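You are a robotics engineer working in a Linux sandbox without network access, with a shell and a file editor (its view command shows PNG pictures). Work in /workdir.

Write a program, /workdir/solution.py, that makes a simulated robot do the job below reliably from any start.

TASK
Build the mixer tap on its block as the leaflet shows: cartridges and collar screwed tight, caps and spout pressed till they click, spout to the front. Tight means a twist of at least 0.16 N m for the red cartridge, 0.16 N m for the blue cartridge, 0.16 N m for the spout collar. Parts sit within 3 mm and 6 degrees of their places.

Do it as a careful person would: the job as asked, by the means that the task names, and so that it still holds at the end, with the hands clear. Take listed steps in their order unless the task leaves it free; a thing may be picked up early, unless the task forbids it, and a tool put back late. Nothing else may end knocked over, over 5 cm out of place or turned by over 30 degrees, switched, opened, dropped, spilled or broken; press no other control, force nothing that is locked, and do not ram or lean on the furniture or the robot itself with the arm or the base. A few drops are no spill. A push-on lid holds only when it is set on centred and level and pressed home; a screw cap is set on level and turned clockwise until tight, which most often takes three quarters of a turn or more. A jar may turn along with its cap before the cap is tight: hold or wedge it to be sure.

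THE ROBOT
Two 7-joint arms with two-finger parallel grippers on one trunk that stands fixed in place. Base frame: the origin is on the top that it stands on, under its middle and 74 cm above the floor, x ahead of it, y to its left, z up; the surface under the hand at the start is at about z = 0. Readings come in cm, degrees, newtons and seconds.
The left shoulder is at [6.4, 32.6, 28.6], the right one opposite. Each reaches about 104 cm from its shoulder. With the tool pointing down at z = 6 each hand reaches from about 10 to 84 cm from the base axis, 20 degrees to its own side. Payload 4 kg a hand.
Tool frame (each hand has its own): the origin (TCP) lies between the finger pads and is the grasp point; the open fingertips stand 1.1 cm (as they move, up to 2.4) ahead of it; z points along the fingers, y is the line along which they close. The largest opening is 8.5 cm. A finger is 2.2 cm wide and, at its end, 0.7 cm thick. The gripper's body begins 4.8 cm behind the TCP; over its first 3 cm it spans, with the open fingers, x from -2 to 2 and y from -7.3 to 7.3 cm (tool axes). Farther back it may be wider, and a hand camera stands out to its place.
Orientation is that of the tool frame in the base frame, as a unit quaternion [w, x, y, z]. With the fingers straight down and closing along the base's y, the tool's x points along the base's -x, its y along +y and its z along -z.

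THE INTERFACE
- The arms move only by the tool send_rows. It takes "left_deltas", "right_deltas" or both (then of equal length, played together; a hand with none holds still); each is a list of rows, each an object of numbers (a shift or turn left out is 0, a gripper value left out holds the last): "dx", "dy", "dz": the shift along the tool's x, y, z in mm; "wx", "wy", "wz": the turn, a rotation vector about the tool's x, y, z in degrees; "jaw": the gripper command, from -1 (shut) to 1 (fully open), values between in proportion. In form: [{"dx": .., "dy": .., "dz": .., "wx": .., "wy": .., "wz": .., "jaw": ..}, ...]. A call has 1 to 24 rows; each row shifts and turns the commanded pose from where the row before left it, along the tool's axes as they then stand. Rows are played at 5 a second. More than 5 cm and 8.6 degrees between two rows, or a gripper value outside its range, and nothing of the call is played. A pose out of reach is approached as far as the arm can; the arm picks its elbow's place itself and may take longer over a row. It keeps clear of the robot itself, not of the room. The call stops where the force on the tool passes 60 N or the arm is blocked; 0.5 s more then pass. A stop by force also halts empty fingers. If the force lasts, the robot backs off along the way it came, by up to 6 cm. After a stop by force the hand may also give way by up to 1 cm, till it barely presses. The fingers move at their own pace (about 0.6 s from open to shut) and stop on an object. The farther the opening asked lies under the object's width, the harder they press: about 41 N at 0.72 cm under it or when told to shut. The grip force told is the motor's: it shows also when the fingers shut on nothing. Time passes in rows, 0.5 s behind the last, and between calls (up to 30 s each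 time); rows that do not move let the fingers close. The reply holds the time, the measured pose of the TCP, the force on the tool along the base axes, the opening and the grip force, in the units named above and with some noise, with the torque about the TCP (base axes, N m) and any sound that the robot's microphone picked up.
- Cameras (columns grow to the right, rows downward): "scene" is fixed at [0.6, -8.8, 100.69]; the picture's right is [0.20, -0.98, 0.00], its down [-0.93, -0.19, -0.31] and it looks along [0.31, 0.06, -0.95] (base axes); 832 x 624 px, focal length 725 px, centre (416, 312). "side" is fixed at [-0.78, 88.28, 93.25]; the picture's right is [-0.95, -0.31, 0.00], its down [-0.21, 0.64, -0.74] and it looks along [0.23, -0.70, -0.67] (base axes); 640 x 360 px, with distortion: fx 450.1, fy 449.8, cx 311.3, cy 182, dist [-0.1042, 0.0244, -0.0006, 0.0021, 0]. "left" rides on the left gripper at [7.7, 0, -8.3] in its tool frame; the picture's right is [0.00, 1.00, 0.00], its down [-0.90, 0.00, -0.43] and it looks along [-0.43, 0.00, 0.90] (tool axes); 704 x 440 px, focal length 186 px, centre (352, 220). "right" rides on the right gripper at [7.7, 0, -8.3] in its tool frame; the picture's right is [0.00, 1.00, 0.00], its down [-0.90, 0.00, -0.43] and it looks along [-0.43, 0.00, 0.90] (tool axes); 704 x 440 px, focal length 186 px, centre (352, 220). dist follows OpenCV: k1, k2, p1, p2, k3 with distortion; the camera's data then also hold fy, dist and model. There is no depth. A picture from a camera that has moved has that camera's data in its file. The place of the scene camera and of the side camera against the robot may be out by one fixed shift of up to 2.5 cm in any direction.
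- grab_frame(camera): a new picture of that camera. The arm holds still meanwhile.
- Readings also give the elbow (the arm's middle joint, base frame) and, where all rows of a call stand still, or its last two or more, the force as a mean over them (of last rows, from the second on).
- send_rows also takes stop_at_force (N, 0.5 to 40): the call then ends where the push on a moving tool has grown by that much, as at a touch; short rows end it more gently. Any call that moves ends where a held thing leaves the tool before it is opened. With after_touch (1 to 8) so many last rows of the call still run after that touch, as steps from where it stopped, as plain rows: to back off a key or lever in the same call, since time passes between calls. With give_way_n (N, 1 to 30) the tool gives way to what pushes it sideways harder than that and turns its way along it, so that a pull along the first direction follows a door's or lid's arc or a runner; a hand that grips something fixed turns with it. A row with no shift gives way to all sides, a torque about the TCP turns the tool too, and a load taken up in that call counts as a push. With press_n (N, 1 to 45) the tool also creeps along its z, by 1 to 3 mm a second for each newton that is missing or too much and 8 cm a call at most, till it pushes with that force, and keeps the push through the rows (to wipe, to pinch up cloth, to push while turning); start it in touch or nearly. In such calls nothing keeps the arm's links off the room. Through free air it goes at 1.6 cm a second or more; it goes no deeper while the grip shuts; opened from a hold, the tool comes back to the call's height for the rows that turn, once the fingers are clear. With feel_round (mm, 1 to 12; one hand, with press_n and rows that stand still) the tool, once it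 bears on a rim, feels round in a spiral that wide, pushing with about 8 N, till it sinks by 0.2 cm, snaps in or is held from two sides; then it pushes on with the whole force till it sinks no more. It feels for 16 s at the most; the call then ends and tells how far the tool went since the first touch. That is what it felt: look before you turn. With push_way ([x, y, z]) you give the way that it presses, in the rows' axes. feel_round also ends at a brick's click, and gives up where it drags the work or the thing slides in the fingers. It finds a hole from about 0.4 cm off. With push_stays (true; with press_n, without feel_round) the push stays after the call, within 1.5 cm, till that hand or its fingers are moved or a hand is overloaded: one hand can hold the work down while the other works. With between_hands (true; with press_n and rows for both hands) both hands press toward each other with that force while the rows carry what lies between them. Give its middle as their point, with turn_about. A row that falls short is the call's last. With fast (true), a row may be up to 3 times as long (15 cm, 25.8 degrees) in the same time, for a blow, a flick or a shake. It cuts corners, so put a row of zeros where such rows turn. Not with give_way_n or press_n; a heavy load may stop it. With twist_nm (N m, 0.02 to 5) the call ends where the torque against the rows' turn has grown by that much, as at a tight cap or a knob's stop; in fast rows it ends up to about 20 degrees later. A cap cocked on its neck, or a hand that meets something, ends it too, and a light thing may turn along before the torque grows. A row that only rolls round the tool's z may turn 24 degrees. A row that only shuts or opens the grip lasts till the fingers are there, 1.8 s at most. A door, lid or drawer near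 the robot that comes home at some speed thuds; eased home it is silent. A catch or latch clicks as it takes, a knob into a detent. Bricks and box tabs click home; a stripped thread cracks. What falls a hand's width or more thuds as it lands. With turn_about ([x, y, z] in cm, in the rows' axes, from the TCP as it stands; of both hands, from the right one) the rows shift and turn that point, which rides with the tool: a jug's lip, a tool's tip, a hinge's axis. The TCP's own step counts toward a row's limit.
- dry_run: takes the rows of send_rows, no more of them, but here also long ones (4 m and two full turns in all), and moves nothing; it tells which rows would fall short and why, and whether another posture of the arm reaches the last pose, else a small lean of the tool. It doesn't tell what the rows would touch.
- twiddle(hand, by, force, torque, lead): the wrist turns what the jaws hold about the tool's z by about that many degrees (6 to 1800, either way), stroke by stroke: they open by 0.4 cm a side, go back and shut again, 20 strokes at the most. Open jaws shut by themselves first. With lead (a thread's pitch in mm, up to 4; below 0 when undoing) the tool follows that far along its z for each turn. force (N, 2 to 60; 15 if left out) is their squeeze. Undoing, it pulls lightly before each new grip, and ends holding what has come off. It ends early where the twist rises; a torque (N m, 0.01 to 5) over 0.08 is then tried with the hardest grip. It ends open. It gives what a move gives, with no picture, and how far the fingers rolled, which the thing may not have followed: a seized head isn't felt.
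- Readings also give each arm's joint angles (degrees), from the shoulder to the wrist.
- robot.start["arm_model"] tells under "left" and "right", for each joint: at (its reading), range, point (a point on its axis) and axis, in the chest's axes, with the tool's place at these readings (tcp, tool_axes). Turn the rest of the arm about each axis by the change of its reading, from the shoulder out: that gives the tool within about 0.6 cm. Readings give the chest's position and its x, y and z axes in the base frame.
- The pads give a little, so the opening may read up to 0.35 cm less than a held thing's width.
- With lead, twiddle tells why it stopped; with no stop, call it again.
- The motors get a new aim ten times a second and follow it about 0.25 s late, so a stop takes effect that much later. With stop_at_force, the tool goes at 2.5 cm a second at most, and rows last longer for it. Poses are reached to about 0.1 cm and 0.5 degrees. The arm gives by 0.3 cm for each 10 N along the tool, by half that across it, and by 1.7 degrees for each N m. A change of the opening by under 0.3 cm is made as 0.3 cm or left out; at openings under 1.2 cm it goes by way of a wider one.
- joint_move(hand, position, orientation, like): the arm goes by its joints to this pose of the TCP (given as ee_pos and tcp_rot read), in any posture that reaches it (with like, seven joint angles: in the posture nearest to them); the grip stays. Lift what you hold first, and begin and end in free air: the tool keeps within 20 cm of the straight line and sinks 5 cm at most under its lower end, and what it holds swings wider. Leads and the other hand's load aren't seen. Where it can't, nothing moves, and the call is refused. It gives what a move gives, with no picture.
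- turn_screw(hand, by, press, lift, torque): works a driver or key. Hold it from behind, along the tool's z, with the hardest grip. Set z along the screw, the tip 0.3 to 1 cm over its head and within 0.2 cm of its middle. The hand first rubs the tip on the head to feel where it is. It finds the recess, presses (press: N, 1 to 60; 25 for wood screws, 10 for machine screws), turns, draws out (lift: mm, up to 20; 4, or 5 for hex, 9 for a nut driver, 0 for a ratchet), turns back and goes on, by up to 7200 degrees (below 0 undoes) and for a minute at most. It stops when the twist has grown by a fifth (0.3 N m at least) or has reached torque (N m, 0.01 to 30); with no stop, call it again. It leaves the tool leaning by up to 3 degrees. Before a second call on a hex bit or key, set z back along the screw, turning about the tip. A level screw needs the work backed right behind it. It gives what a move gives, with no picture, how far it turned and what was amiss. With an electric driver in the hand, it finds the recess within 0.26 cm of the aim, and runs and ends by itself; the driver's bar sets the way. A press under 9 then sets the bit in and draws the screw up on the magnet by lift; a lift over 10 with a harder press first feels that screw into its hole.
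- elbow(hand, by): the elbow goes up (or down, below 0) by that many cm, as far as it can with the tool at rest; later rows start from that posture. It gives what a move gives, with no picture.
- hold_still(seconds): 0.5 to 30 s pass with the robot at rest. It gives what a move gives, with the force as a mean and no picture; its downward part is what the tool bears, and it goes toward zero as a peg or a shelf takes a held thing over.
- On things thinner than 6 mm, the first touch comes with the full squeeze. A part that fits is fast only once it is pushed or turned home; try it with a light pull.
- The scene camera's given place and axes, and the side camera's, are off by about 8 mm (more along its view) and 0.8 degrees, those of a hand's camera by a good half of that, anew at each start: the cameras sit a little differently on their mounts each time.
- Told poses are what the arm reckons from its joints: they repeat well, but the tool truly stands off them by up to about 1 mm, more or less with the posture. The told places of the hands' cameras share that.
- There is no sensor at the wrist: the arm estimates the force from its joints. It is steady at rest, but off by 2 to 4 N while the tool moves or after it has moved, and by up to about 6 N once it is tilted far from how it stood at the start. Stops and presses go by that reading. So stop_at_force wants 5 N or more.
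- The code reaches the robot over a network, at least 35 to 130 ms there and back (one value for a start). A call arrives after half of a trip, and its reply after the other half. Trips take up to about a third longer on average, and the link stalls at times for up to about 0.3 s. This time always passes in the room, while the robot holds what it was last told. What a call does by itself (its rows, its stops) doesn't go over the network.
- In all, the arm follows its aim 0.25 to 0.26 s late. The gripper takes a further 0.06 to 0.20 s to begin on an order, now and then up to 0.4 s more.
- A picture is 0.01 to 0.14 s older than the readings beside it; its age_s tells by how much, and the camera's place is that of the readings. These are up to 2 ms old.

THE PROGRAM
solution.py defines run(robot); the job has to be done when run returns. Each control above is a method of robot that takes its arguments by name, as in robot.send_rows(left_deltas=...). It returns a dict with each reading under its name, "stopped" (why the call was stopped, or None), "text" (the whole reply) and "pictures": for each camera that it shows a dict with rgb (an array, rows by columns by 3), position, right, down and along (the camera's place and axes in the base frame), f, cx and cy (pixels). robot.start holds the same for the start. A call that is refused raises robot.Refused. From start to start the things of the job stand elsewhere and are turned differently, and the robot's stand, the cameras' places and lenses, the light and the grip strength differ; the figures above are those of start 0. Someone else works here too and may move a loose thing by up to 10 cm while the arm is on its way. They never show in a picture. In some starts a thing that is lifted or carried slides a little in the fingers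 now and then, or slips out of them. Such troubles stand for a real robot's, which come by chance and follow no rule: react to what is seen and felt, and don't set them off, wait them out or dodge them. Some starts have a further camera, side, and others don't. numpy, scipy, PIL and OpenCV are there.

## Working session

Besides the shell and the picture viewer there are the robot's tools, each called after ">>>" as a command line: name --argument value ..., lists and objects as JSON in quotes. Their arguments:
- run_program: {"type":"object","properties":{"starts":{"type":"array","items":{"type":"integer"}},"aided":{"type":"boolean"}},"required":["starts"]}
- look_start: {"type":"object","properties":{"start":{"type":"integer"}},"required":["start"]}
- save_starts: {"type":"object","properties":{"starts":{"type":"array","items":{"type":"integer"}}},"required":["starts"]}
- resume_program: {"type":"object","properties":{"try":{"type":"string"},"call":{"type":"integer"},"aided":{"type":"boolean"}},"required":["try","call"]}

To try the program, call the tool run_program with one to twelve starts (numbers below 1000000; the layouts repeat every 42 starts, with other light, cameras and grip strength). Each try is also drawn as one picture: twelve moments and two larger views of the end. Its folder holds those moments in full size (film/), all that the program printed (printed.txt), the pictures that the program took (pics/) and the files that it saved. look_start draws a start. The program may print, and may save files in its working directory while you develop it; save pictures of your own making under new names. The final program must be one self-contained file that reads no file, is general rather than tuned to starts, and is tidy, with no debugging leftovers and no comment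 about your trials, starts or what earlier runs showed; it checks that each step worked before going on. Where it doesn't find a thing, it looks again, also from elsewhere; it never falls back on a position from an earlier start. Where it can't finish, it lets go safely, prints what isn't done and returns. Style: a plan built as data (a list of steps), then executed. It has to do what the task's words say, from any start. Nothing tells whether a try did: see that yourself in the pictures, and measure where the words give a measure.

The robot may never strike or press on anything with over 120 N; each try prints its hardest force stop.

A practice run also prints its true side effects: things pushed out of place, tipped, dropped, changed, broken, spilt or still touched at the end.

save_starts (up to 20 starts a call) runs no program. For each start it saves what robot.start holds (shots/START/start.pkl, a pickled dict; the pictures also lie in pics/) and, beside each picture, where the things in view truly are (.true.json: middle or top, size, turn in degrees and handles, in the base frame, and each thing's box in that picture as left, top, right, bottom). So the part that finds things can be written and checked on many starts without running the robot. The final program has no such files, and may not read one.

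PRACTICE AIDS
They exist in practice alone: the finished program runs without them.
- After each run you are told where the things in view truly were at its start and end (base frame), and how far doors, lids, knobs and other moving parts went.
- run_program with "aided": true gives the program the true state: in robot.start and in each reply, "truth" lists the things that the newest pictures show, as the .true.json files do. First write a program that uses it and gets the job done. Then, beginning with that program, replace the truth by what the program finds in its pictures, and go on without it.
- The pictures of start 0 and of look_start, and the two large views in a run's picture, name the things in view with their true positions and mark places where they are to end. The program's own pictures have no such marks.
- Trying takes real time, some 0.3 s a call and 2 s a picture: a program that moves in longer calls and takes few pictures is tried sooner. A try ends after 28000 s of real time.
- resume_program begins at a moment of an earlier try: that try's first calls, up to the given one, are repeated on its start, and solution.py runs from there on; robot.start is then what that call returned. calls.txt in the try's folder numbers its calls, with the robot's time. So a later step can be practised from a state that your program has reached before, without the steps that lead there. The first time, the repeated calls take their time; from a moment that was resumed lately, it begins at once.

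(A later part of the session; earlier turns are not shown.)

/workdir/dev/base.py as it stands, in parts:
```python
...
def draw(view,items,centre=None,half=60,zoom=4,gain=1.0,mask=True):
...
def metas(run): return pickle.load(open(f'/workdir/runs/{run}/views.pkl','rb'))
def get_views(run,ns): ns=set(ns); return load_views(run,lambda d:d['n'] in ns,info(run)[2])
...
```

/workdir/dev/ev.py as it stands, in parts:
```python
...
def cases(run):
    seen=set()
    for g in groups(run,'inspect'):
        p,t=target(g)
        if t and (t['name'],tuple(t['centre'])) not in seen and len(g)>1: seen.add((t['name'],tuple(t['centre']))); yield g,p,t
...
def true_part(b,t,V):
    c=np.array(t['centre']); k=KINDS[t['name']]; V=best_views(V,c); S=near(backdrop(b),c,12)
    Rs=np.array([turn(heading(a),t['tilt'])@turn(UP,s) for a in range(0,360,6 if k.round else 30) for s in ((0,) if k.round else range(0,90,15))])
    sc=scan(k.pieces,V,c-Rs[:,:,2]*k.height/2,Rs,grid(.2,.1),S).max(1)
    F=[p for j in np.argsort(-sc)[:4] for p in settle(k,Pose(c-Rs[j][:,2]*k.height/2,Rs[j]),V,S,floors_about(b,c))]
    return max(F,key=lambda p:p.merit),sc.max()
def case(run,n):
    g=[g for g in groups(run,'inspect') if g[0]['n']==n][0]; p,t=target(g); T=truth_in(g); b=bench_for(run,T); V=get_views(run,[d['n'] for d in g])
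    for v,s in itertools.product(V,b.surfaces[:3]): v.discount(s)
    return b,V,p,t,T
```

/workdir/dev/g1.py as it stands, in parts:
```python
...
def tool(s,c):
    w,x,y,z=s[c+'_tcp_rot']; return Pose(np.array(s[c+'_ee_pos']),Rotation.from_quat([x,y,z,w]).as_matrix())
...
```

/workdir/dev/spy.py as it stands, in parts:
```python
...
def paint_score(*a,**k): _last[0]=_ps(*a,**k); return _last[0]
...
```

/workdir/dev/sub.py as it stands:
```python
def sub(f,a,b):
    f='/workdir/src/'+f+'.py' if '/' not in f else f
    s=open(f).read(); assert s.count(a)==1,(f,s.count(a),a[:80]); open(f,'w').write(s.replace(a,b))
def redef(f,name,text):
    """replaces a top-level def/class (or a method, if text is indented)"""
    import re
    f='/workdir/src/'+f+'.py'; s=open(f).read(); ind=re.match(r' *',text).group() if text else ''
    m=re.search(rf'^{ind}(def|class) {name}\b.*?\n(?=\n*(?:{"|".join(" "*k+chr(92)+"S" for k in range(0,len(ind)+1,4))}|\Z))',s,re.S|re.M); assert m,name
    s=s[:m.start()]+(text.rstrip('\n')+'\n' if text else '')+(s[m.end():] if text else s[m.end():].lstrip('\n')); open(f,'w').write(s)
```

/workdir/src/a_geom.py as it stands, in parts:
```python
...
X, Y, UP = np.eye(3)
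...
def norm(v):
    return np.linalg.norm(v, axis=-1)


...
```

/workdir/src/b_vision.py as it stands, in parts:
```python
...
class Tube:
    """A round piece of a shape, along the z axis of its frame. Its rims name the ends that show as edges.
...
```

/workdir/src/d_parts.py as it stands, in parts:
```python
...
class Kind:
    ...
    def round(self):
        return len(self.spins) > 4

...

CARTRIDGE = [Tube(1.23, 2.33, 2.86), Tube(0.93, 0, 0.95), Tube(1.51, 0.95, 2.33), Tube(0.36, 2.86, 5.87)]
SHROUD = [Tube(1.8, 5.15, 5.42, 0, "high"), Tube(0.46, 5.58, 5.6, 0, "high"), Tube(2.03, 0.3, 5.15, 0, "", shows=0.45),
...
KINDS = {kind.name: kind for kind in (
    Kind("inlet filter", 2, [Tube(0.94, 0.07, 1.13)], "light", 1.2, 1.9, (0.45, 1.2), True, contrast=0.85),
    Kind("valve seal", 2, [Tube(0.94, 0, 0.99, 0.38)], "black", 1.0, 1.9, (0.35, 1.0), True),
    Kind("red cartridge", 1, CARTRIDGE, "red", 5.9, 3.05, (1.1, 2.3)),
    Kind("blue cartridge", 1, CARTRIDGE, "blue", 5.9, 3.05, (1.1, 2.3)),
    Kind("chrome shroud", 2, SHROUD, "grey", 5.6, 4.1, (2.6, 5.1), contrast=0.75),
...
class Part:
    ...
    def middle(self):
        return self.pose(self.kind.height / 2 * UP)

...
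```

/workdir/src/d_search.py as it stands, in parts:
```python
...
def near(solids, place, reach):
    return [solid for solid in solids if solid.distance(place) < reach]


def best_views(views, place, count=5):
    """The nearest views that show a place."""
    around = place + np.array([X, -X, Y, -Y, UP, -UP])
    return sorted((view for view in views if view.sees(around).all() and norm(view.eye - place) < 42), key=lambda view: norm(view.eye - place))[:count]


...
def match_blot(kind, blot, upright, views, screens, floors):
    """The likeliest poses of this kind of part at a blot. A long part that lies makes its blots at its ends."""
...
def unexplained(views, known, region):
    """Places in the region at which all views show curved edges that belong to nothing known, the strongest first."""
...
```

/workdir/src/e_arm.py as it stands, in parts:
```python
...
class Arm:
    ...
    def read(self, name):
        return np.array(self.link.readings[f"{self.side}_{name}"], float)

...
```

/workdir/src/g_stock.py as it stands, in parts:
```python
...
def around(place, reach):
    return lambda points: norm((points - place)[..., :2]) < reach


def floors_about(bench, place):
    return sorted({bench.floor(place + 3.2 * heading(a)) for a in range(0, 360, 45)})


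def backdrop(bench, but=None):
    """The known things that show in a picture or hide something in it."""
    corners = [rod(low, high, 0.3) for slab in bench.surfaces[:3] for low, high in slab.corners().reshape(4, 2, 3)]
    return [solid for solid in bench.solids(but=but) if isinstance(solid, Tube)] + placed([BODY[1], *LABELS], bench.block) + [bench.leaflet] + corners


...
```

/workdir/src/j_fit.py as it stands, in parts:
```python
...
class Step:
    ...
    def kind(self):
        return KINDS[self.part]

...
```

View /workdir/dev/out/a.png

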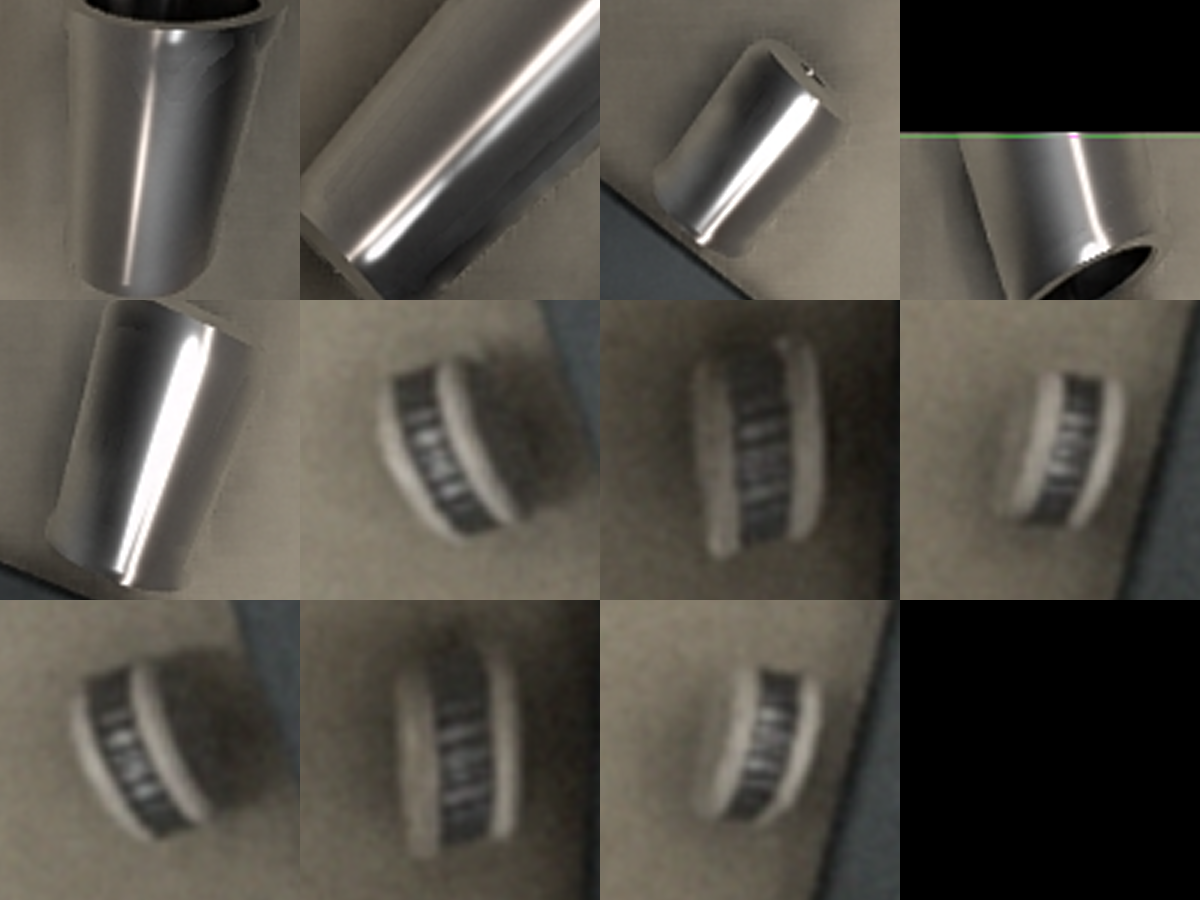

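```bash
cd /workdir && sed -n '1,400p' src/b_vision.py | sed -n '/^class Tube/,$p' | grep -v '^$' | head -270
```

```text
class Tube:
    """A round piece of a shape, along the z axis of its frame. Its rims name the ends that show as edges.
    A mirror's outline shows less than that of a painted piece, and least where it stands upright."""
    radius: float
    low: float
    high: float
    bore: float = 0.0
    rims: str = "low high"
    frame: Pose = field(default_factory=lambda: offset(0))
    shows: float = 1.0
    def outline(self, eyes, spacing):
        """Points and tangents of the rims and of the two side lines, for each eye."""
        points, tangents = [], []
        for end in self.rims.split():
            for r in filter(None, (self.radius, self.bore)):
                a = np.linspace(0, 2 * np.pi, max(8, int(2 * np.pi * r / spacing)), endpoint=False)
                ring = np.stack([r * np.cos(a), r * np.sin(a), np.full_like(a, getattr(self, end))], -1)
                points.append(np.broadcast_to(ring, (len(eyes), *ring.shape)))
                tangents.append(np.broadcast_to(np.stack([-np.sin(a), np.cos(a), 0 * a], -1), points[-1].shape))
        local = self.frame.inverse()(eyes)
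        spread = np.arccos(np.clip(self.radius / np.maximum(norm(local[:, :2]), 1e-6), 0, 1))
        count = max(1, int((self.high - self.low) / spacing))
        z = self.low + (np.arange(count) + 0.5) / count * (self.high - self.low)
        for side in (-1, 1):
            a = (np.arctan2(local[:, 1], local[:, 0]) + side * spread)[:, None]
            points.append(np.stack(np.broadcast_arrays(self.radius * np.cos(a), self.radius * np.sin(a), z), -1))
            tangents.append(np.broadcast_to(UP, points[-1].shape))
        return self.frame(np.concatenate(points, 1)), np.concatenate(tangents, 1) @ self.frame.R.T
    def blocks(self, points, eyes, skin=0.02):
        """Whether the sight lines from the points to the eyes pass through the tube."""
        back = self.frame.inverse()
        p = back(points)
        d = back(eyes) - p
        dz = np.where(np.abs(d[..., 2]) < 1e-6, 1e-6, d[..., 2])
        ta, tb = (self.low + skin - p[..., 2]) / dz, (self.high - skin - p[..., 2]) / dz
        t0, t1 = np.maximum(np.minimum(ta, tb), 0), np.minimum(np.maximum(ta, tb), 1)
        a = d[..., 0] ** 2 + d[..., 1] ** 2 + 1e-9
        b = p[..., 0] * d[..., 0] + p[..., 1] * d[..., 1]
        c = p[..., 0] ** 2 + p[..., 1] ** 2
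        nearest, first, last = (c + t * (2 * b + a * t) for t in (np.minimum(np.maximum(-b / a, t0), t1), t0, t1))
        hit = (t1 > t0) & (nearest < (self.radius - skin) ** 2)
        return hit & (np.maximum(first, last) > (self.bore + skin) ** 2) if self.bore else hit
    def corners(self):
        return self.frame([self.radius * heading(a) + z * UP for a in range(0, 360, 30) for z in (self.low, self.high)])
    def distance(self, points):
        p = (points - self.frame.p) @ self.frame.R
        return outside(norm(p[..., :2]) - self.radius, np.maximum(self.low - p[..., 2], p[..., 2] - self.high))
@dataclass
class Slab:
    """A box whose top face gives its outline."""
    half: tuple
    low: float
    high: float
    frame: Pose = field(default_factory=lambda: offset(0))
    shows: float = 1.0
    def outline(self, eyes, spacing):
        points, tangents = [], []
        for k, side in itertools.product((0, 1), (-1, 1)):
            along = np.arange(0.3 - self.half[k], self.half[k] - 0.29, 3 * spacing)
            line = np.outer(along, np.eye(3)[k]) + side * self.half[1 - k] * np.eye(3)[1 - k]
            facing = side * self.frame.inverse()(eyes)[:, 1 - k] > self.half[1 - k]
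            points.append(line + np.where(facing, self.low, self.high)[:, None, None] * UP)
            tangents.append(np.broadcast_to(np.eye(3)[k], points[-1].shape))
        return self.frame(np.concatenate(points, 1)), np.concatenate(tangents, 1) @ self.frame.R.T
    def blocks(self, points, eyes, skin=0.03):
        back = self.frame.inverse()
        p = back(points)
        d = back(eyes) - p
        d = np.where(np.abs(d) < 1e-6, 1e-6, d)
        ta = (np.array([-self.half[0], -self.half[1], self.low]) + skin - p) / d
        tb = (np.array([self.half[0], self.half[1], self.high]) - skin - p) / d
        return (np.minimum(np.maximum(ta, tb).min(-1), 1) > np.maximum(np.minimum(ta, tb).max(-1), 0)) & (self.high > self.low)
    def corners(self):
        return self.frame(list(itertools.product(*((-half, half) for half in self.half), (self.low, self.high))))
    def distance(self, points):
        x, y, z = np.moveaxis((points - self.frame.p) @ self.frame.R, -1, 0)
        return outside(outside(np.abs(x) - self.half[0], np.abs(y) - self.half[1]), np.maximum(self.low - z, z - self.high))
def outside(a, b):
    """The signed distance from a solid, given those from two of its bounds that meet squarely."""
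    return np.hypot(np.maximum(a, 0), np.maximum(b, 0)) + np.minimum(np.maximum(a, b), 0)
def offset(x, y=0.0, z=0.0):
    return Pose(np.array([x, y, z], float), np.eye(3))
def rod(a, b, radius, rims="", shows=1.0):
    way = np.subtract(b, a)
    return Tube(radius, 0.0, norm(way), 0.0, rims, Pose(np.array(a, float), swing(UP, way)), shows)
def placed(pieces, pose):
    return [replace(piece, frame=pose @ piece.frame) for piece in pieces]
def outlines(pieces, view, places, turns, spacing=0.2, screens=()):
    """The outline of a shape for many poses at once: its points in space, the image normals, and which are seen."""
    eyes = np.einsum("hi,hij->hj", view.eye - places, turns)
    points, tangents = zip(*(piece.outline(eyes, spacing) for piece in pieces))
    counts = [each.shape[1] for each in points]
    shows = np.repeat([piece.shows for piece in pieces], counts)
    upright = turns[:, 2] @ np.repeat([piece.frame.axis for piece in pieces], counts, axis=0).T
    points, tangents = np.concatenate(points, 1), np.concatenate(tangents, 1)
    seen = np.ones(points.shape[:2], bool)
    for piece in pieces:
        seen &= ~piece.blocks(points, eyes[:, None])
    points, tangents = points @ turns.transpose(0, 2, 1) + places[:, None], tangents @ turns.transpose(0, 2, 1)
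    for piece in screens:
        seen &= ~piece.blocks(points, view.eye)
    uv = view.project(points)
    step = (view.project(points + 0.01 * tangents) - uv) * 100
    weight = seen * norm(step) * norm(points - view.eye) / view.focal[0]
    return points, uv, unit(step[..., ::-1] * [1, -1]), np.minimum(weight, 1.0) * shows ** (3 ** upright)
def doubled(normals):
    return np.stack([normals[..., 0] ** 2 - normals[..., 1] ** 2, 2 * normals[..., 0] * normals[..., 1]], -1)
def outline(pieces, pose, view, spacing=0.15, screens=()):
    """The seen outline of a shape in one pose."""
    points, uv, normals, weight = (a[0] for a in outlines(pieces, view, pose.p[None], pose.R[None], spacing, screens))
    keep = (weight > 0.05) & (sample(view.free, uv) > 0)
    return points[keep], uv[keep], normals[keep], weight[keep]
def agreement(pieces, pose, views, screens=(), spacing=0.15):
    """How well the outline lies on edges of the pictures, from about 0 to 1."""
    total = count = 0.0
    for view in views:
        _, uv, normals, weight = outline(pieces, pose, view, spacing, screens)
        total += weight @ (sample(view.edges, uv)[:, :2] * doubled(normals)).sum(-1)
        count += weight.sum()
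    return total / (count + 3.0)
def edge_offsets(view, uv, normals, reach):
    """For each outline point: how far along its normal the best edge lies, in pixels, and how clear that is."""
    steps = np.arange(-reach - 0.5, reach + 0.6, 0.5)
    found = sample(view.edges, uv[:, None] + steps[:, None] * normals[:, None])
    clear, power = ((found[..., k:k + 2] * doubled(normals)[:, None]).sum(-1) for k in (0, 2))
    power = np.sqrt(np.maximum(power, 0))
    crest = (power[:, 1:-1] >= power[:, :-2]) & (power[:, 1:-1] > power[:, 2:])
    merit = crest * np.maximum(clear[:, 1:-1], 0) * np.sqrt(power[:, 1:-1]) * np.exp(-(steps[1:-1] / reach) ** 2)
    i, k = np.arange(len(uv)), merit.argmax(1) + 1
    before, at, after = power[i, k - 1], power[i, k], power[i, k + 1]
    shift = 0.25 * (after - before) / np.maximum(2 * at - before - after, 1e-6)
    return steps[k] + np.clip(shift, -0.25, 0.25), np.where(merit[i, k - 1] > 0, np.clip(clear[i, k], 0, 1), 0)
def motion_rows(view, points, uv, normals, pivot):
    """Pixels moved along the normals for each cm of shift and each radian of turn about the pivot."""
    slope = np.stack([((view.project(points + 0.01 * e) - uv) * normals).sum(-1) * 100 for e in np.eye(3)], -1)
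    return np.hstack([slope, np.cross(points - pivot, slope)])
def refine(pieces, pose, views, freedom, screens=(), reaches=(2.5, 2, 1.5, 1.5, 1, 1), spacing=0.15):
    """Moves a shape onto the nearest edges. The freedom tells how far it may plausibly shift (cm) and turn (degrees)
    along the base's axes, or lists such ways as rows."""
    ways = np.array(freedom, float)
    ways = (np.diag(ways) if ways.ndim == 1 else ways) * [1, 1, 1, *[np.pi / 180] * 3]
    gone = np.zeros(len(ways))
    for reach in reaches if views else ():
        rows, offsets, weights = [], [], []
        for view in views:
            points, uv, normals, weight = outline(pieces, pose, view, spacing, screens)
            gap, clear = edge_offsets(view, uv, normals, reach)
            rows.append(motion_rows(view, points, uv, normals, pose.p) @ ways.T)
            offsets.append(gap)
            weights.append(weight * clear)
        A, b, weight = np.vstack(rows), np.concatenate(offsets), np.concatenate(weights)
        step = np.zeros(len(ways))
        for softness in (reach, 0.5 * reach, 0.4 * reach):
            w = weight / (1 + ((b - A @ step) / softness) ** 2)
            step = np.linalg.solve((A.T * w) @ A + np.eye(len(ways)), (A.T * w) @ b - gone)
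        gone += step
        move = step @ ways
        pose = Pose(pose.p + move[:3], cv2.Rodrigues(move[3:])[0] @ pose.R)
    return pose
def scan(pieces, views, places, turns, shifts, screens=(), spacing=0.2):
    """The agreement for every pose (place and turn) moved by every shift."""
    total, count = np.zeros((len(turns), len(shifts))), np.full((len(turns), 1), 3.0)
    for view in views:
        _, uv, normals, weight = outlines(pieces, view, places, turns, spacing, screens)
        weight = weight * (sample(view.free, uv) > 0)
        if not weight.any():
            continue
        middle = places.mean(0)
        moves = view.project(middle + shifts) - view.project(middle)
        pad = np.minimum(np.ceil(np.abs(moves).max(0)), 200).astype(int) + 1
        low = np.floor(uv[weight > 0].min(0)).astype(int)
        size = np.ceil(uv[weight > 0].max(0)).astype(int) - low + 2
        shift = np.float32([[1, 0, pad[0] - low[0]], [0, 1, pad[1] - low[1]]])
        patch, free = (cv2.warpAffine(image, shift, tuple(size + 2 * pad), flags=cv2.INTER_NEAREST) for image in (view.edges, view.free))
        patch = patch[..., :2] * free[..., None]
        for h in np.flatnonzero(weight.any(1)):
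            keep = weight[h] > 0
            cells = np.round(uv[h, keep] - low).astype(int)
            stencil = np.zeros((size[1], size[0], 2), np.float32)
            np.add.at(stencil, (cells[:, 1], cells[:, 0]), doubled(normals[h, keep]) * weight[h, keep, None])
            total[h] += sample(cv2.matchTemplate(patch, stencil, cv2.TM_CCORR), moves + pad)
        count += weight.sum(1, keepdims=True)
    return total / count
def grid(reach, step):
    a = np.arange(-reach, reach + step / 2, step)
    points = np.stack(np.broadcast_arrays(a[:, None], a, 0.0), -1).reshape(-1, 3)
    return points[norm(points) <= reach + 1e-6]
def tip_reach(opening):
    """How far the fingertips stand ahead of the TCP; the fingers swing on links."""
    return np.sqrt(5.75 ** 2 - (opening / 2 - 0.57) ** 2) - 3.3
def hand_boxes(opening):
    """Corners of convex pieces that cover the fingers and the palm, in the tool's frame."""
    half, tip = opening / 2, tip_reach(opening) - 0.3
    pieces = [list(itertools.product((-2.0, 2.0), (-3.8, 3.8), (-4.8, -8.0))), list(itertools.product((-3.6, 3.6), (-2.0, 2.0), (-6.0, -8.0)))]
    for side in (-1, 1):
        pieces.append(list(itertools.product((-1.1, 1.1), (side * half, side * (half + 0.65)), (tip, tip - 3.5))))
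        pieces.append(list(itertools.product((-0.75, 0.75), (side * half, side * (half + 1.4)), (tip - 0.6, tip - 4.5))))
        pieces.append(list(itertools.product((-1.95, 1.95), (side * (half + 0.1), side * (half + 3.2)), (tip - 4.2, tip - 5.5)))
                      + list(itertools.product((-1.95, 1.95), (side * 0.6, side * (half / 2 + 5.2)), (-7.5,))))
    return [np.array(piece) for piece in pieces]
```

```bash
cd /workdir && cat dev/e7.py dev/e6.py dev/par.sh | cut -c1-260
```

```text
exec(open('/workdir/dev/ev.py').read())
ims=[];Ls=[]
for a in sys.argv[1:]:
    run,n=a.split(':'); b,V,p,t,T=case(run,int(n)); q,sc=true_part(b,t,V)
    B=unexplained(V,backdrop(b),around(p,9)); f=unexplained.field
    print(a,t['name'],t['tilt'],'scan',round(sc,2),'merit',round(q.merit,2),'paint',round(paint_score(q.kind,q.pose,V),2),'tilt',round(q.tilt),'err',(q.middle-t['centre']).round(2),[(round(norm((x-p)[:2]),1),round(float(f[int((x[0]-MAP_X[0])/CELL),int((x[1]-MA
    for v in V[:3]: ims.append(draw(v,[(q.kind.pieces,q.pose)],q.middle,55 if q.kind.height>3 else 27.5,1.9 if q.kind.height>3 else 3.8,1.3,False)); Ls.append(a[9:])
sheet(ims,6,'dev/out/a.jpg',1,Ls)
exec(open('/workdir/dev/ev.py').read())
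mode=sys.argv[1]; ring_of_views=lambda *a:[]
for run in sys.argv[2:]:
    if 's' in mode:
        g=groups(run,'survey')[0]; T=truth_in(g); b=bench_for(run,T); V=get_views(run,[d['n'] for d in g]); t0=time.process_time()
        take_stock(b,V,by_the_mats(b,9)); print(run,'SURVEY',f'{time.process_time()-t0:.0f}s',*report(b,T,by_the_mats(b,9))[0],'blots',len(b.blots),flush=True)
    if 'c' in mode:
        tt=[];ok=[]
        for g,p,t in cases(run):
            T=truth_in(g); b=bench_for(run,T); V=get_views(run,[d['n'] for d in g]); t0=time.process_time()
            b.parts+=[Part(KINDS[u['name']],tpose(u),2) for u in T if u['tilt']<3 and not is_fit(b,u)]
            take_stock(b,V,around(p,9),around(p,2.5)); [pin_down(b,q,V) for q in b.loose if q.kind.name==t['name'] and around(p,4)(q.middle)]; tt.append(time.process_time()-t0); r,bad=report(b,T,around(p,7),only=t)
            if bad: print('  ',run[4:],g[0]['n'],f'{tt[-1]:.0f}s',*r,flush=True)
            else: ok+=[x[1:] for x in r if x[0]=='>']
        print(run,'close',len(tt),f'mean {np.mean(tt):.1f}s',*ok,flush=True)
# par.sh script mode "runs a" "runs b"
cd /workdir; (python3 dev/$1 $2 $3 > /tmp/a.txt 2>&1 & python3 dev/$1 $2 $4 > /tmp/b.txt 2>&1; wait; cat /tmp/a.txt /tmp/b.txt | grep -v "~^\|^^\|\^\^" | cut -c1-${W:-420} | tail -${N:-60})
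```

```bash
cd /workdir && cat dev/ev.py | cut -c1-260; sed -n '1,95p' src/b_vision.py | grep -v '^$'
```

```text
exec(open('/workdir/dev/base.py').read())
class _R:
    def __init__(s,i): s.start=pickle.load(open(f'/workdir/shots/{i%42}/start.pkl','rb'))
_B={}
def bench_for(run,T):
    if run not in _B:
        b=Bench(_R(int(run.split('start')[1]))); b.mats,b.block,_,sp=info(run); sp=find_spout(b.mats[1],get_views(run,[d["n"] for d in groups(run,"survey")[0][-6:]])); b.spm=sp.merit; sp=sp.pose; b.extras=placed([HOLDER],sp)+[placed([c],m)[0] for c,m in zip(CU
        b.leaflet=leaflet(find_leaflet(get_views(run,[d['n'] for d in groups(run,'survey')[0]]),middle_of(b.mats)),21.6); _B[run]=b
    b=_B[run]; b.blots=[]; b.parts=[Part(SPOUT,b.sp)]+[Part(KINDS[t['name']],tpose(t),fitted=True) for t in T if t['name'] in KINDS and is_fit(b,t)]
    return b
def is_fit(b,t): return any(norm((b.block(s)-t['centre'])[:2])<1.5 for s in SOCKETS.values())
def truth_in(g):
    T=[]
    for d in reversed(g): T+=[t for t in d['truth'] if t['name'] in KINDS and not any(u['name']==t['name'] and norm(np.subtract(u['centre'],t['centre']))<1 for u in T)]
    return T
def cases(run):
    seen=set()
    for g in groups(run,'inspect'):
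        p,t=target(g)
        if t and (t['name'],tuple(t['centre'])) not in seen and len(g)>1: seen.add((t['name'],tuple(t['centre']))); yield g,p,t
def short(n): return ''.join(w[:3] for w in n.replace('index ','').split()[-2:])
def report(b,T,region,V=None,only=None):
    P=[p for p in b.loose if region(p.middle) and p.kind is not SPOUT]; out=[]; bad=0
    for t in T:
        if is_fit(b,t): continue
        c=sorted((p for p in P if p.kind.name==t['name'] and norm(p.middle-t['centre'])<1.5),key=lambda p:norm(p.middle-t['centre'])); star='>'*(only is not None and t['centre']==only['centre'])
        if c:
            p=c[0]; P.remove(p); e=norm(p.middle-t['centre']); tt=min(t['tilt'],180-t['tilt']) if p.kind.reversible else t['tilt']; off=e>.25 or abs(p.tilt-tt)>6
            out.append(f"{star}{short(t['name'])}{'*'*(t['tilt']>3)}{p.merit:.1f}"+(f" OFF(e{e:.2f} t{p.tilt:.0f}/{tt})" if off else '')); bad+=off
        elif region(np.array(t['centre'])): out.append(f"{star}MISS({short(t['name'])} t{t['tilt']})"); bad+=1
    return out+[f'EXTRA({short(p.kind.name)} {p.merit:.1f} t{p.tilt:.0f} {p.middle[:2].round(0)})' for p in P],bad+len(P)
def true_part(b,t,V):
    c=np.array(t['centre']); k=KINDS[t['name']]; V=best_views(V,c); S=near(backdrop(b),c,12)
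    Rs=np.array([turn(heading(a),t['tilt'])@turn(UP,s) for a in range(0,360,6 if k.round else 30) for s in ((0,) if k.round else range(0,90,15))])
    sc=scan(k.pieces,V,c-Rs[:,:,2]*k.height/2,Rs,grid(.2,.1),S).max(1)
    F=[p for j in np.argsort(-sc)[:4] for p in settle(k,Pose(c-Rs[j][:,2]*k.height/2,Rs[j]),V,S,floors_about(b,c))]
    return max(F,key=lambda p:p.merit),sc.max()
def case(run,n):
    g=[g for g in groups(run,'inspect') if g[0]['n']==n][0]; p,t=target(g); T=truth_in(g); b=bench_for(run,T); V=get_views(run,[d['n'] for d in g])
    for v,s in itertools.product(V,b.surfaces[:3]): v.discount(s)
    return b,V,p,t,T
# ----------------------------------------------------------------------------------------------
# Pictures, and the outlines that shapes make in them
# ----------------------------------------------------------------------------------------------
def sample(image, uv):
    """Interpolated image values at the pixel positions uv[..., 2]; zero outside the image."""
    flat = np.asarray(uv, np.float32).reshape(-1, 2)
    count = len(flat)
    flat = np.pad(flat, ((0, -count % 512 or 512 * (count == 0)), (0, 0))).reshape(-1, 512, 2)
    values = cv2.remap(image, flat, None, cv2.INTER_LINEAR, borderMode=cv2.BORDER_CONSTANT, borderValue=0)
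    return values.reshape(-1, *image.shape[2:])[:count].reshape(np.shape(uv)[:-1] + image.shape[2:])
class View:
    """One picture with its camera. A hand camera's view also knows its tool and where the fingers are."""
    def __init__(self, picture, tool=None, opening=None, mount=None):
        self.rgb = np.asarray(picture["rgb"], np.uint8)[..., :3]
        axes = np.column_stack([picture[k] for k in ("right", "down", "along")]).astype(float)
        self.told = Pose(np.array(picture["position"], float), Rotation.from_matrix(axes).as_matrix())
        self.focal = np.array([picture["f"], picture.get("fy", picture["f"])], float)
        self.centre = np.array([picture["cx"], picture["cy"]], float) - 0.5
        self.dist = picture.get("dist")
        self.tool, self.opening = tool, opening
        self.remount(mount)
        self.free = np.ones(self.rgb.shape[:2], np.uint8)
        self.free[:2] = self.free[-2:] = self.free[:, :2] = self.free[:, -2:] = 0
        if tool is not None:
            for corners in hand_boxes(opening):
                self.hide(tool(corners), 2 if mount else 8)
        self.brightness = np.percentile(self.tone().mean(-1)[self.free > 0], 75)
        self._edges = None
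    def remount(self, mount):
        self.pose = self.told @ mount if mount else self.told
        self.eye = self.pose.p
    def hull(self, points):
        """The outline in the picture of the points' convex hull, as far as it lies before the camera."""
        depth = (points - self.eye) @ self.pose.axis - 1.0
        before, behind = depth > 0, depth <= 0
        share = (depth[before, None] / (depth[before, None] - depth[behind]))[..., None]
        cuts = points[before, None] * (1 - share) + points[behind] * share
        uv = self.project(np.vstack([points[before], cuts.reshape(-1, 3)])) if before.any() else np.full((1, 2), -50)
        return cv2.convexHull(uv.round().astype(np.int32))
    def hide(self, points, margin=1):
        """Marks the convex hull of the points as covering whatever lies behind it."""
        hull = self.hull(points)
        cv2.fillConvexPoly(self.free, hull, 0)
        cv2.polylines(self.free, [hull], True, 0, 2 * margin - 1)
    def discount(self, slab):
        """Wipes out the edges of a slab whose place is known."""
        keep = np.ones_like(self.free)
        for z in (slab.low, slab.high):
            cv2.polylines(keep, [self.hull(replace(slab, low=z, high=z).corners())], True, 0, 2)
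        self._edges = self.edges * keep[..., None]
    def project(self, points):
        local = (np.asarray(points, float) - self.eye) @ self.pose.R
        ab = local[..., :2] / np.maximum(local[..., 2:], 1e-2)
        if self.dist is not None:
            k1, k2, p1, p2, k3 = self.dist
            a, b = np.clip(ab[..., 0], -1.3, 1.3), np.clip(ab[..., 1], -1.3, 1.3)
            r = a * a + b * b
            s = 1 + r * (k1 + r * (k2 + r * k3))
            ab = np.stack([a * s + 2 * p1 * a * b + p2 * (r + 2 * a * a), b * s + 2 * p2 * a * b + p1 * (r + 2 * b * b)], -1)
        return ab * self.focal + self.centre
    def sees(self, points):
        return sample(self.free, self.project(points)) > 0
    def tone(self):
        """Log colour, so that contrast does not depend on the brightness."""
        return np.log(self.rgb.astype(np.float32) + 14)
    def colour(self, points):
        return sample(self.rgb, self.project(points)).astype(float)
    @property
    def edges(self):
        """Per pixel: the edge's doubled direction as cosine and sine, near 1 on the crest of any clear edge,
        and the same scaled by the contrast."""
        if self._edges is None:
            tone = cv2.GaussianBlur(self.tone(), (0, 0), 0.7)
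            gx, gy = (cv2.Scharr(tone, cv2.CV_32F, *order, scale=1 / 32) for order in ((1, 0), (0, 1)))
            xx, yy, xy = (cv2.transform(a * b, np.ones((1, 3)) / 3) for a, b in ((gx, gx), (gy, gy), (gx, gy)))
            power = xx + yy
            floor = 5 * np.median(power[::4, ::4]) + 0.012 ** 2
            crest = cv2.dilate(power, np.ones((3, 3), np.uint8)) + floor
            self._edges = np.dstack([(xx - yy) / crest, 2 * xy / crest, xx - yy, 2 * xy])
        return self._edges
```

```bash
cd /workdir && cat > dev/t12.py <<'E'
exec(open('/workdir/dev/ev.py').read())
ims=[]
for run in ('025_start1','025_start9','025_start45','025_start6'):
    for d in [d for d in metas(run) if d['tag'].startswith(('take inlet','take valve'))][1:4]:
        v=get_views(run,[d['n']])[0]; t=min((t for t in d['truth'] if t['name'] in KINDS),key=lambda t:norm(t['centre']-v.tool.p))
        ims.append(draw(v,[],np.array(t['centre']),22,300/44,1.2))
W=[np.hstack((ims+[ims[0]*0]*4)[k:k+4]) for k in range(0,len(ims),4)]
cv2.imwrite('/workdir/dev/out/a.png',np.vstack(W))
E
python3 dev/t12.py
```

```text
(no output)
```

View /workdir/dev/out/a.png

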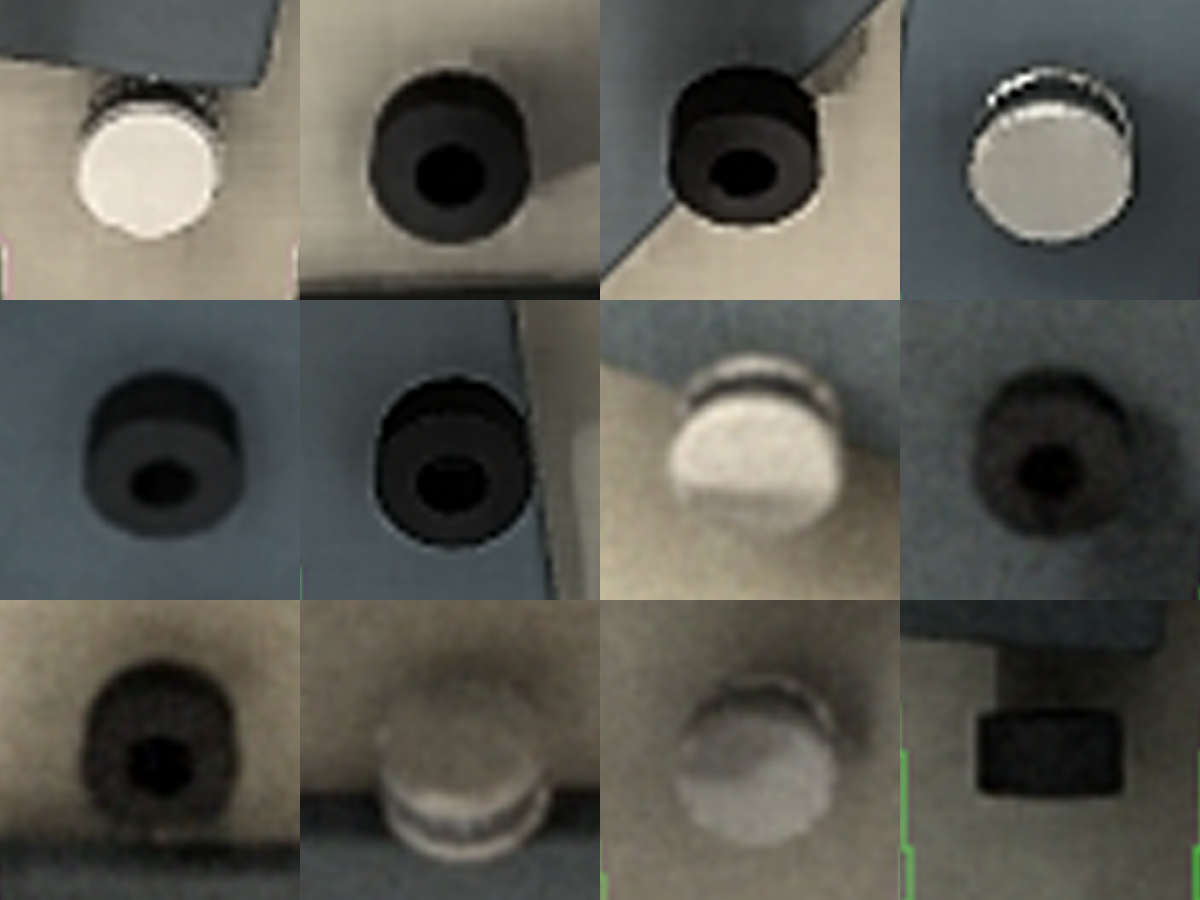

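```bash
cd /workdir && cat > dev/t12.py <<'E'
exec(open('/workdir/dev/ev.py').read())
RUNS=sys.argv[1:]
k=KINDS['inlet filter']; M={'old':k.pieces}
for e,t,r in ((0.02,0.25,0.8),(0.02,0.32,0.8),(0.05,0.3,0.88),(0.0,0.2,0.85),(0.02,.4,.85)): M[e,t,r]=[Tube(0.94,1.2-t,1.2-e),Tube(0.94,e,t),Tube(r,t,1.2-t,0,'')]
for run in RUNS:
    for g,p,t in cases(run):
        if t['name']!='inlet filter': continue
        b,V,p,t,T=case(run,g[0]['n']); o=[]
        for n,m in M.items():
            k.pieces=m; q,sc=true_part(b,t,V); o.append(f"{q.merit:.2f}/{paint_score(k,q.pose,V):.1f}/{norm((q.middle-t['centre'])[:2]):.2f}")
        print(run,t['tilt'],*o)
E
(python3 dev/t12.py 023_start0 023_start1 023_start14 023_start28 023_start5 023_start6 024_start3 > /tmp/a.txt 2>&1 & python3 dev/t12.py 024_start40 025_start1 025_start35 025_start45 025_start6 025_start7 025_start9 > /tmp/b.txt 2>&1; wait); cat /tmp/a.txt /tmp/b.txt | tail -45
```

```text
023_start0 0 1.34/0.9/0.05 1.53/0.9/0.05 1.51/0.9/0.06 1.49/0.9/0.06 1.56/0.9/0.05 1.44/0.9/0.06
023_start0 0 1.57/0.9/0.07 1.78/0.9/0.07 1.72/0.9/0.07 1.71/0.9/0.07 1.81/0.9/0.08 1.63/0.9/0.07
023_start0 0 1.33/0.9/0.06 1.52/0.9/0.05 1.49/0.9/0.05 1.44/0.9/0.06 1.58/0.9/0.05 1.44/0.9/0.05
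023_start1 0 1.44/0.9/0.09 1.60/0.9/0.09 1.56/0.9/0.09 1.58/0.9/0.09 1.58/0.9/0.09 1.47/0.9/0.09
023_start1 0 1.21/0.9/0.04 1.43/0.9/0.06 1.40/0.9/0.06 1.35/0.9/0.05 1.49/0.9/0.06 1.34/0.9/0.06
023_start14 0 1.53/0.9/0.06 1.66/0.9/0.06 1.60/0.9/0.07 1.62/0.9/0.06 1.67/0.9/0.06 1.55/0.9/0.07
023_start14 90 0.82/0.9/0.18 1.03/0.9/0.13 1.31/0.9/0.14 1.28/0.9/0.13 0.88/0.9/0.12 1.06/0.9/0.14
023_start14 0 1.56/0.9/0.07 1.75/0.9/0.05 1.72/0.9/0.05 1.73/0.9/0.06 1.76/0.9/0.05 1.67/0.9/0.04
023_start28 0 1.23/0.9/0.09 1.40/0.9/0.10 1.32/0.9/0.10 1.37/0.9/0.09 1.38/0.9/0.10 1.24/0.9/0.10
023_start28 53 0.92/0.9/0.04 0.96/0.9/0.06 1.09/0.9/0.07 1.11/0.9/0.06 0.84/0.9/0.10 0.93/0.9/0.06
023_start28 0 1.34/0.9/0.04 1.45/0.9/0.04 1.42/0.9/0.05 1.39/0.9/0.04 1.51/0.9/0.04 1.41/0.9/0.05
023_start5 0 1.64/0.9/0.08 1.79/0.9/0.08 1.81/0.9/0.08 1.79/0.9/0.08 1.74/0.9/0.07 1.80/0.9/0.08
023_start5 0 1.30/0.9/0.11 1.50/0.9/0.11 1.45/0.9/0.11 1.41/0.9/0.11 1.54/0.9/0.11 1.40/0.9/0.11
023_start5 0 1.67/0.9/0.05 1.88/0.9/0.04 1.86/0.9/0.04 1.86/0.9/0.05 1.87/0.9/0.04 1.82/0.9/0.05
023_start6 0 1.21/0.9/0.07 1.45/0.9/0.08 1.44/0.9/0.08 1.37/0.9/0.08 1.51/0.9/0.08 1.40/0.9/0.08
023_start6 90 0.77/0.9/0.08 1.02/0.9/0.18 1.23/0.9/0.18 1.25/0.9/0.18 0.83/0.9/0.17 0.89/0.9/0.18
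023_start6 0 1.45/0.9/0.08 1.62/0.9/0.07 1.57/0.9/0.06 1.60/0.9/0.07 1.63/0.9/0.06 1.51/0.9/0.06
024_start3 0 1.50/0.9/0.07 1.83/0.9/0.07 1.80/0.9/0.07 1.72/0.9/0.07 1.88/0.9/0.07 1.75/0.9/0.07
024_start3 0 1.69/0.9/0.07 1.98/0.9/0.07 1.95/0.9/0.07 1.92/0.9/0.07 2.01/0.9/0.07 1.91/0.9/0.07
024_start3 0 1.40/0.9/0.10 1.51/0.9/0.11 1.50/0.9/0.11 1.51/0.9/0.11 1.50/0.9/0.11 1.48/0.9/0.12
024_start40 0 1.62/0.9/0.05 1.77/0.9/0.05 1.78/0.9/0.05 1.77/0.9/0.05 1.71/0.9/0.05 1.73/0.9/0.05
024_start40 0 1.38/0.9/0.07 1.63/0.9/0.07 1.58/0.9/0.07 1.54/0.9/0.07 1.67/0.9/0.07 1.53/0.9/0.07
025_start1 0 1.44/0.9/0.09 1.54/0.9/0.09 1.51/0.9/0.09 1.53/0.9/0.09 1.54/0.9/0.09 1.47/0.9/0.09
025_start1 0 1.32/0.9/0.06 1.54/0.9/0.07 1.50/0.9/0.07 1.47/0.9/0.07 1.58/0.9/0.08 1.46/0.9/0.07
025_start35 0 1.48/0.9/0.01 1.65/0.9/0.01 1.60/0.9/0.01 1.61/0.9/0.01 1.64/0.9/0.01 1.54/0.9/0.01
025_start35 0 1.26/0.9/0.06 1.36/0.9/0.07 1.34/0.9/0.07 1.37/0.9/0.06 1.34/0.9/0.07 1.31/0.9/0.08
025_start45 0 1.58/0.9/0.04 1.89/0.9/0.06 1.87/0.9/0.06 1.83/0.9/0.06 1.92/0.9/0.06 1.85/0.9/0.06
025_start45 0 1.38/0.9/0.07 1.53/0.9/0.08 1.51/0.9/0.08 1.52/0.9/0.07 1.51/0.9/0.08 1.47/0.9/0.08
025_start6 0 1.35/0.9/0.05 1.58/0.9/0.05 1.55/0.9/0.05 1.53/0.9/0.05 1.60/0.9/0.05 1.50/0.9/0.05
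025_start6 90 0.76/0.9/0.05 1.00/0.9/0.15 1.18/0.9/0.15 1.14/0.9/0.13 0.79/0.9/0.11 0.90/0.9/0.16
025_start6 0 1.48/0.9/0.09 1.70/0.9/0.08 1.66/0.9/0.08 1.66/0.9/0.08 1.72/0.9/0.08 1.58/0.9/0.08
025_start7 0 1.41/0.9/0.10 1.68/0.9/0.09 1.66/0.9/0.09 1.65/0.9/0.10 1.69/0.9/0.10 1.64/0.9/0.09
025_start7 0 1.35/0.9/0.05 1.52/0.9/0.06 1.49/0.9/0.06 1.47/0.9/0.05 1.53/0.9/0.06 1.45/0.9/0.05
025_start7 0 1.40/0.9/0.06 1.53/0.9/0.05 1.48/0.9/0.05 1.51/0.9/0.06 1.49/0.9/0.05 1.41/0.9/0.05
025_start7 0 1.22/0.9/0.08 1.32/0.9/0.09 1.25/0.9/0.09 1.25/0.9/0.09 1.33/0.9/0.09 1.22/0.9/0.09
025_start9 0 1.52/0.9/0.04 1.65/0.9/0.05 1.61/0.9/0.04 1.61/0.9/0.04 1.67/0.9/0.05 1.56/0.9/0.04
025_start9 0 1.40/0.9/0.06 1.57/0.9/0.05 1.52/0.9/0.05 1.51/0.9/0.05 1.59/0.9/0.05 1.52/0.9/0.05
```

```bash
cd /workdir && python3 - <<'E'
exec(open('/workdir/dev/sub.py').read())
sub('d_parts','''Kind("inlet filter", 2, [Tube(0.94, 0.07, 1.13)], "light", 1.2, 1.9, (0.45, 1.2), True, contrast=0.85),''','''Kind("inlet filter", 2, FILTER, "light", 1.2, 1.9, (0.45, 1.2), True, contrast=0.88),''')
sub('d_parts','''CARTRIDGE = [''','''FILTER = [Tube(0.94, 0.89, 1.18), Tube(0.94, 0.02, 0.31), Tube(0.85, 0.31, 0.89, 0, "")]
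CARTRIDGE = [''')
E
time sh dev/par.sh e6.py c "025_start35 025_start7 025_start9 025_start45 024_start3" "025_start6 025_start1 023_start28 023_start5 024_start40"
```

```text
   start35 129 6s >valsea1.4 MISS(redcar t0) redcap2.1 EXTRA(chrshr 0.9 t90 [26. -6.])
   start35 356 8s >MISS(chrshr t90) EXTRA(spobus 1.0 t90 [12.  6.]) EXTRA(chrshr 0.9 t90 [9. 3.])
025_start35 close 20 mean 3.2s inlfil1.5 inlfil1.3 valsea1.4 redcar2.0 blucar2.2 chrshr2.1 chrshr*1.3 chrshr*1.0 chrshr2.0 crohan1.4 crohan*1.2 crohan1.5 redcap2.1 blucap1.9 sposea*1.8 sposea*2.4 spobus*1.1 spocol1.8
   start7 553 7s >crohan1.2 OFF(e0.26 t13/0)
025_start7 close 20 mean 2.6s inlfil1.6 inlfil1.4 inlfil1.4 inlfil1.2 valsea1.4 valsea1.6 redcar2.2 blucar2.4 chrshr*1.6 chrshr1.9 chrshr*1.1 chrshr2.0 crohan1.4 redcap2.0 blucap1.8 blucap2.0 sposea*1.5 sposea2.3 spobus*1.2
025_start9 close 6 mean 3.7s inlfil1.5 inlfil1.5 valsea1.5 valsea1.1 crohan1.3 crohan1.1
025_start45 close 13 mean 2.2s inlfil1.8 inlfil1.4 valsea1.3 valsea1.4 redcar*1.6 redcar2.0 blucar2.2 chrshr1.8 chrshr1.6 crohan1.5 crohan1.2 redcap1.9 sposea*1.2
024_start3 close 5 mean 1.6s inlfil1.7 inlfil1.9 inlfil1.4 valsea1.5 valsea1.5
025_start6 close 10 mean 3.4s inlfil1.5 inlfil*1.2 valsea*1.0 valsea1.0 crohan1.1 inlfil1.6 valsea1.4 redcar2.0 blucar*1.4 blucar*1.1
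025_start1 close 19 mean 2.7s inlfil1.5 inlfil1.4 valsea1.5 valsea1.3 redcar2.2 blucar2.3 blucar2.2 chrshr2.1 chrshr2.1 crohan1.4 crohan*1.4 crohan1.3 redcap2.1 redcap2.1 redcap2.1 blucap1.8 sposea*1.8 sposea2.3 spobus*1.2
023_start28 close 14 mean 2.9s inlfil1.3 inlfil*0.7 inlfil1.4 valsea*1.2 valsea1.4 valsea*1.2 valsea1.5 redcar2.1 blucar1.9 chrshr1.8 chrshr*1.0 chrshr*1.2 chrshr*1.3 chrshr*0.9
   start5 124 7s >inlfil1.8 sposea*1.3 OFF(e0.50 t0/32) redcar*1.9
023_start5 close 22 mean 2.2s inlfil1.7 inlfil1.4 valsea1.3 valsea1.4 redcar*1.4 redcar2.0 blucar2.3 chrshr*1.4 chrshr2.0 chrshr*1.0 chrshr1.9 chrshr2.0 crohan1.5 crohan1.5 redcap2.0 blucap1.9 blucap2.0 sposea*1.5 sposea*2.0 spobus1.9 spocol1.9
024_start40 close 20 mean 1.9s inlfil1.7 inlfil1.5 valsea*1.1 valsea*1.6 valsea*1.1 valsea1.5 redcar2.4 blucar2.3 blucar2.3 chrshr2.1 chrshr1.3 chrshr2.2 crohan1.3 crohan1.5 redcap2.1 blucap1.8 sposea2.1 spobus*1.6 spobus1.8 spocol1.6
real	3m58.987s
user	6m56.638s
sys	0m4.998s
```

```bash
cd /workdir && cat > dev/t12.py <<'E'
exec(open('/workdir/dev/ev.py').read())
ims=[]
for n in (356,):
    b,V,p,t,T=case('025_start35',n); q,sc=true_part(b,t,V)
    print(q.merit,sc,q.middle,t['centre'],len(best_views(V,q.middle)))
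    B=unexplained(V,backdrop(b),around(p,9)); print(B)
    for x in B:
        F=match_blot(q.kind,x,False,best_views(V,x+2*UP),near(backdrop(b),x,12),floors_about(b,x)); print(x,len(best_views(V,x+2*UP)),floors_about(b,x),[(f.middle.round(1),round(f.merit,2)) for f in F])
    for v in V: ims.append(draw(v,[(q.kind.pieces,q.pose)],q.middle,100,2,1.3))
cv2.imwrite('/workdir/dev/out/a.png',np.hstack(ims))
E
python3 dev/t12.py
```

```text
1.0019864398658629 0.2499806353669225 [10.42  6.13  1.92] [10.5, 6.1, 2.0] 3
[array([13. ,  4.5,  0. ]), array([8. , 7.5, 0. ])]
[13.   4.5  0. ] 2 [0.0, 1.0] [(array([8.8, 2.5, 2.6]), np.float64(0.91)), (array([8.7, 2.5, 3. ]), np.float64(0.64)), (array([14.4,  8.2,  1.9]), np.float64(0.62)), (array([14.3,  8.2,  2.1]), np.float64(0.6)), (array([13.1,  7.5,  3.3]), np.float64(0.79)), (array([13.1,  7.5,  3. ]), np.float64(0.7)), (array([9.1, 3. , 2.4]), np.float64(0.58)), (array([9.2, 3. , 2. ]), np.float64(0.52)), (array([12.8,  7.6,  3.4]), np.float64(0.86)), (array([12.8,  7.6,  3. ]), np.float64(0.76)), (array([9.1, 2.7, 3. ]), np.float64(0.64)), (array([9.1, 2.7, 3.1]), np.float64(0.66)), (array([9.1, 2.4, 2.3]), np.float64(0.88)), (array([9.1, 2.4, 2.1]), np.float64(0.93))]
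[8.  7.5 0. ] 3 [0.0] [(array([7.4, 3.4, 2. ]), np.float64(0.58)), (array([7.4, 3.4, 2.1]), np.float64(0.72)), (array([7.6, 3.3, 2.1]), np.float64(0.72)), (array([8.7, 2.9, 2. ]), np.float64(0.55)), (array([8.7, 2.9, 2.1]), np.float64(0.7)), (array([8.1, 3.3, 1.9]), np.float64(0.51)), (array([8.1, 3.3, 2.1]), np.float64(0.65)), (array([8.1, 2.9, 1.9]), np.float64(0.68)), (array([8.2, 3. , 2. ]), np.float64(0.79)), (array([7.2, 3.9, 2.2]), np.float64(0.56)), (array([7.2, 3.9, 2.1]), np.float64(0.65)), (array([7.4, 4.4, 2.2]), np.float64(0.33)), (array([7.4, 4.4, 2.1]), np.float64(0.39))]
```

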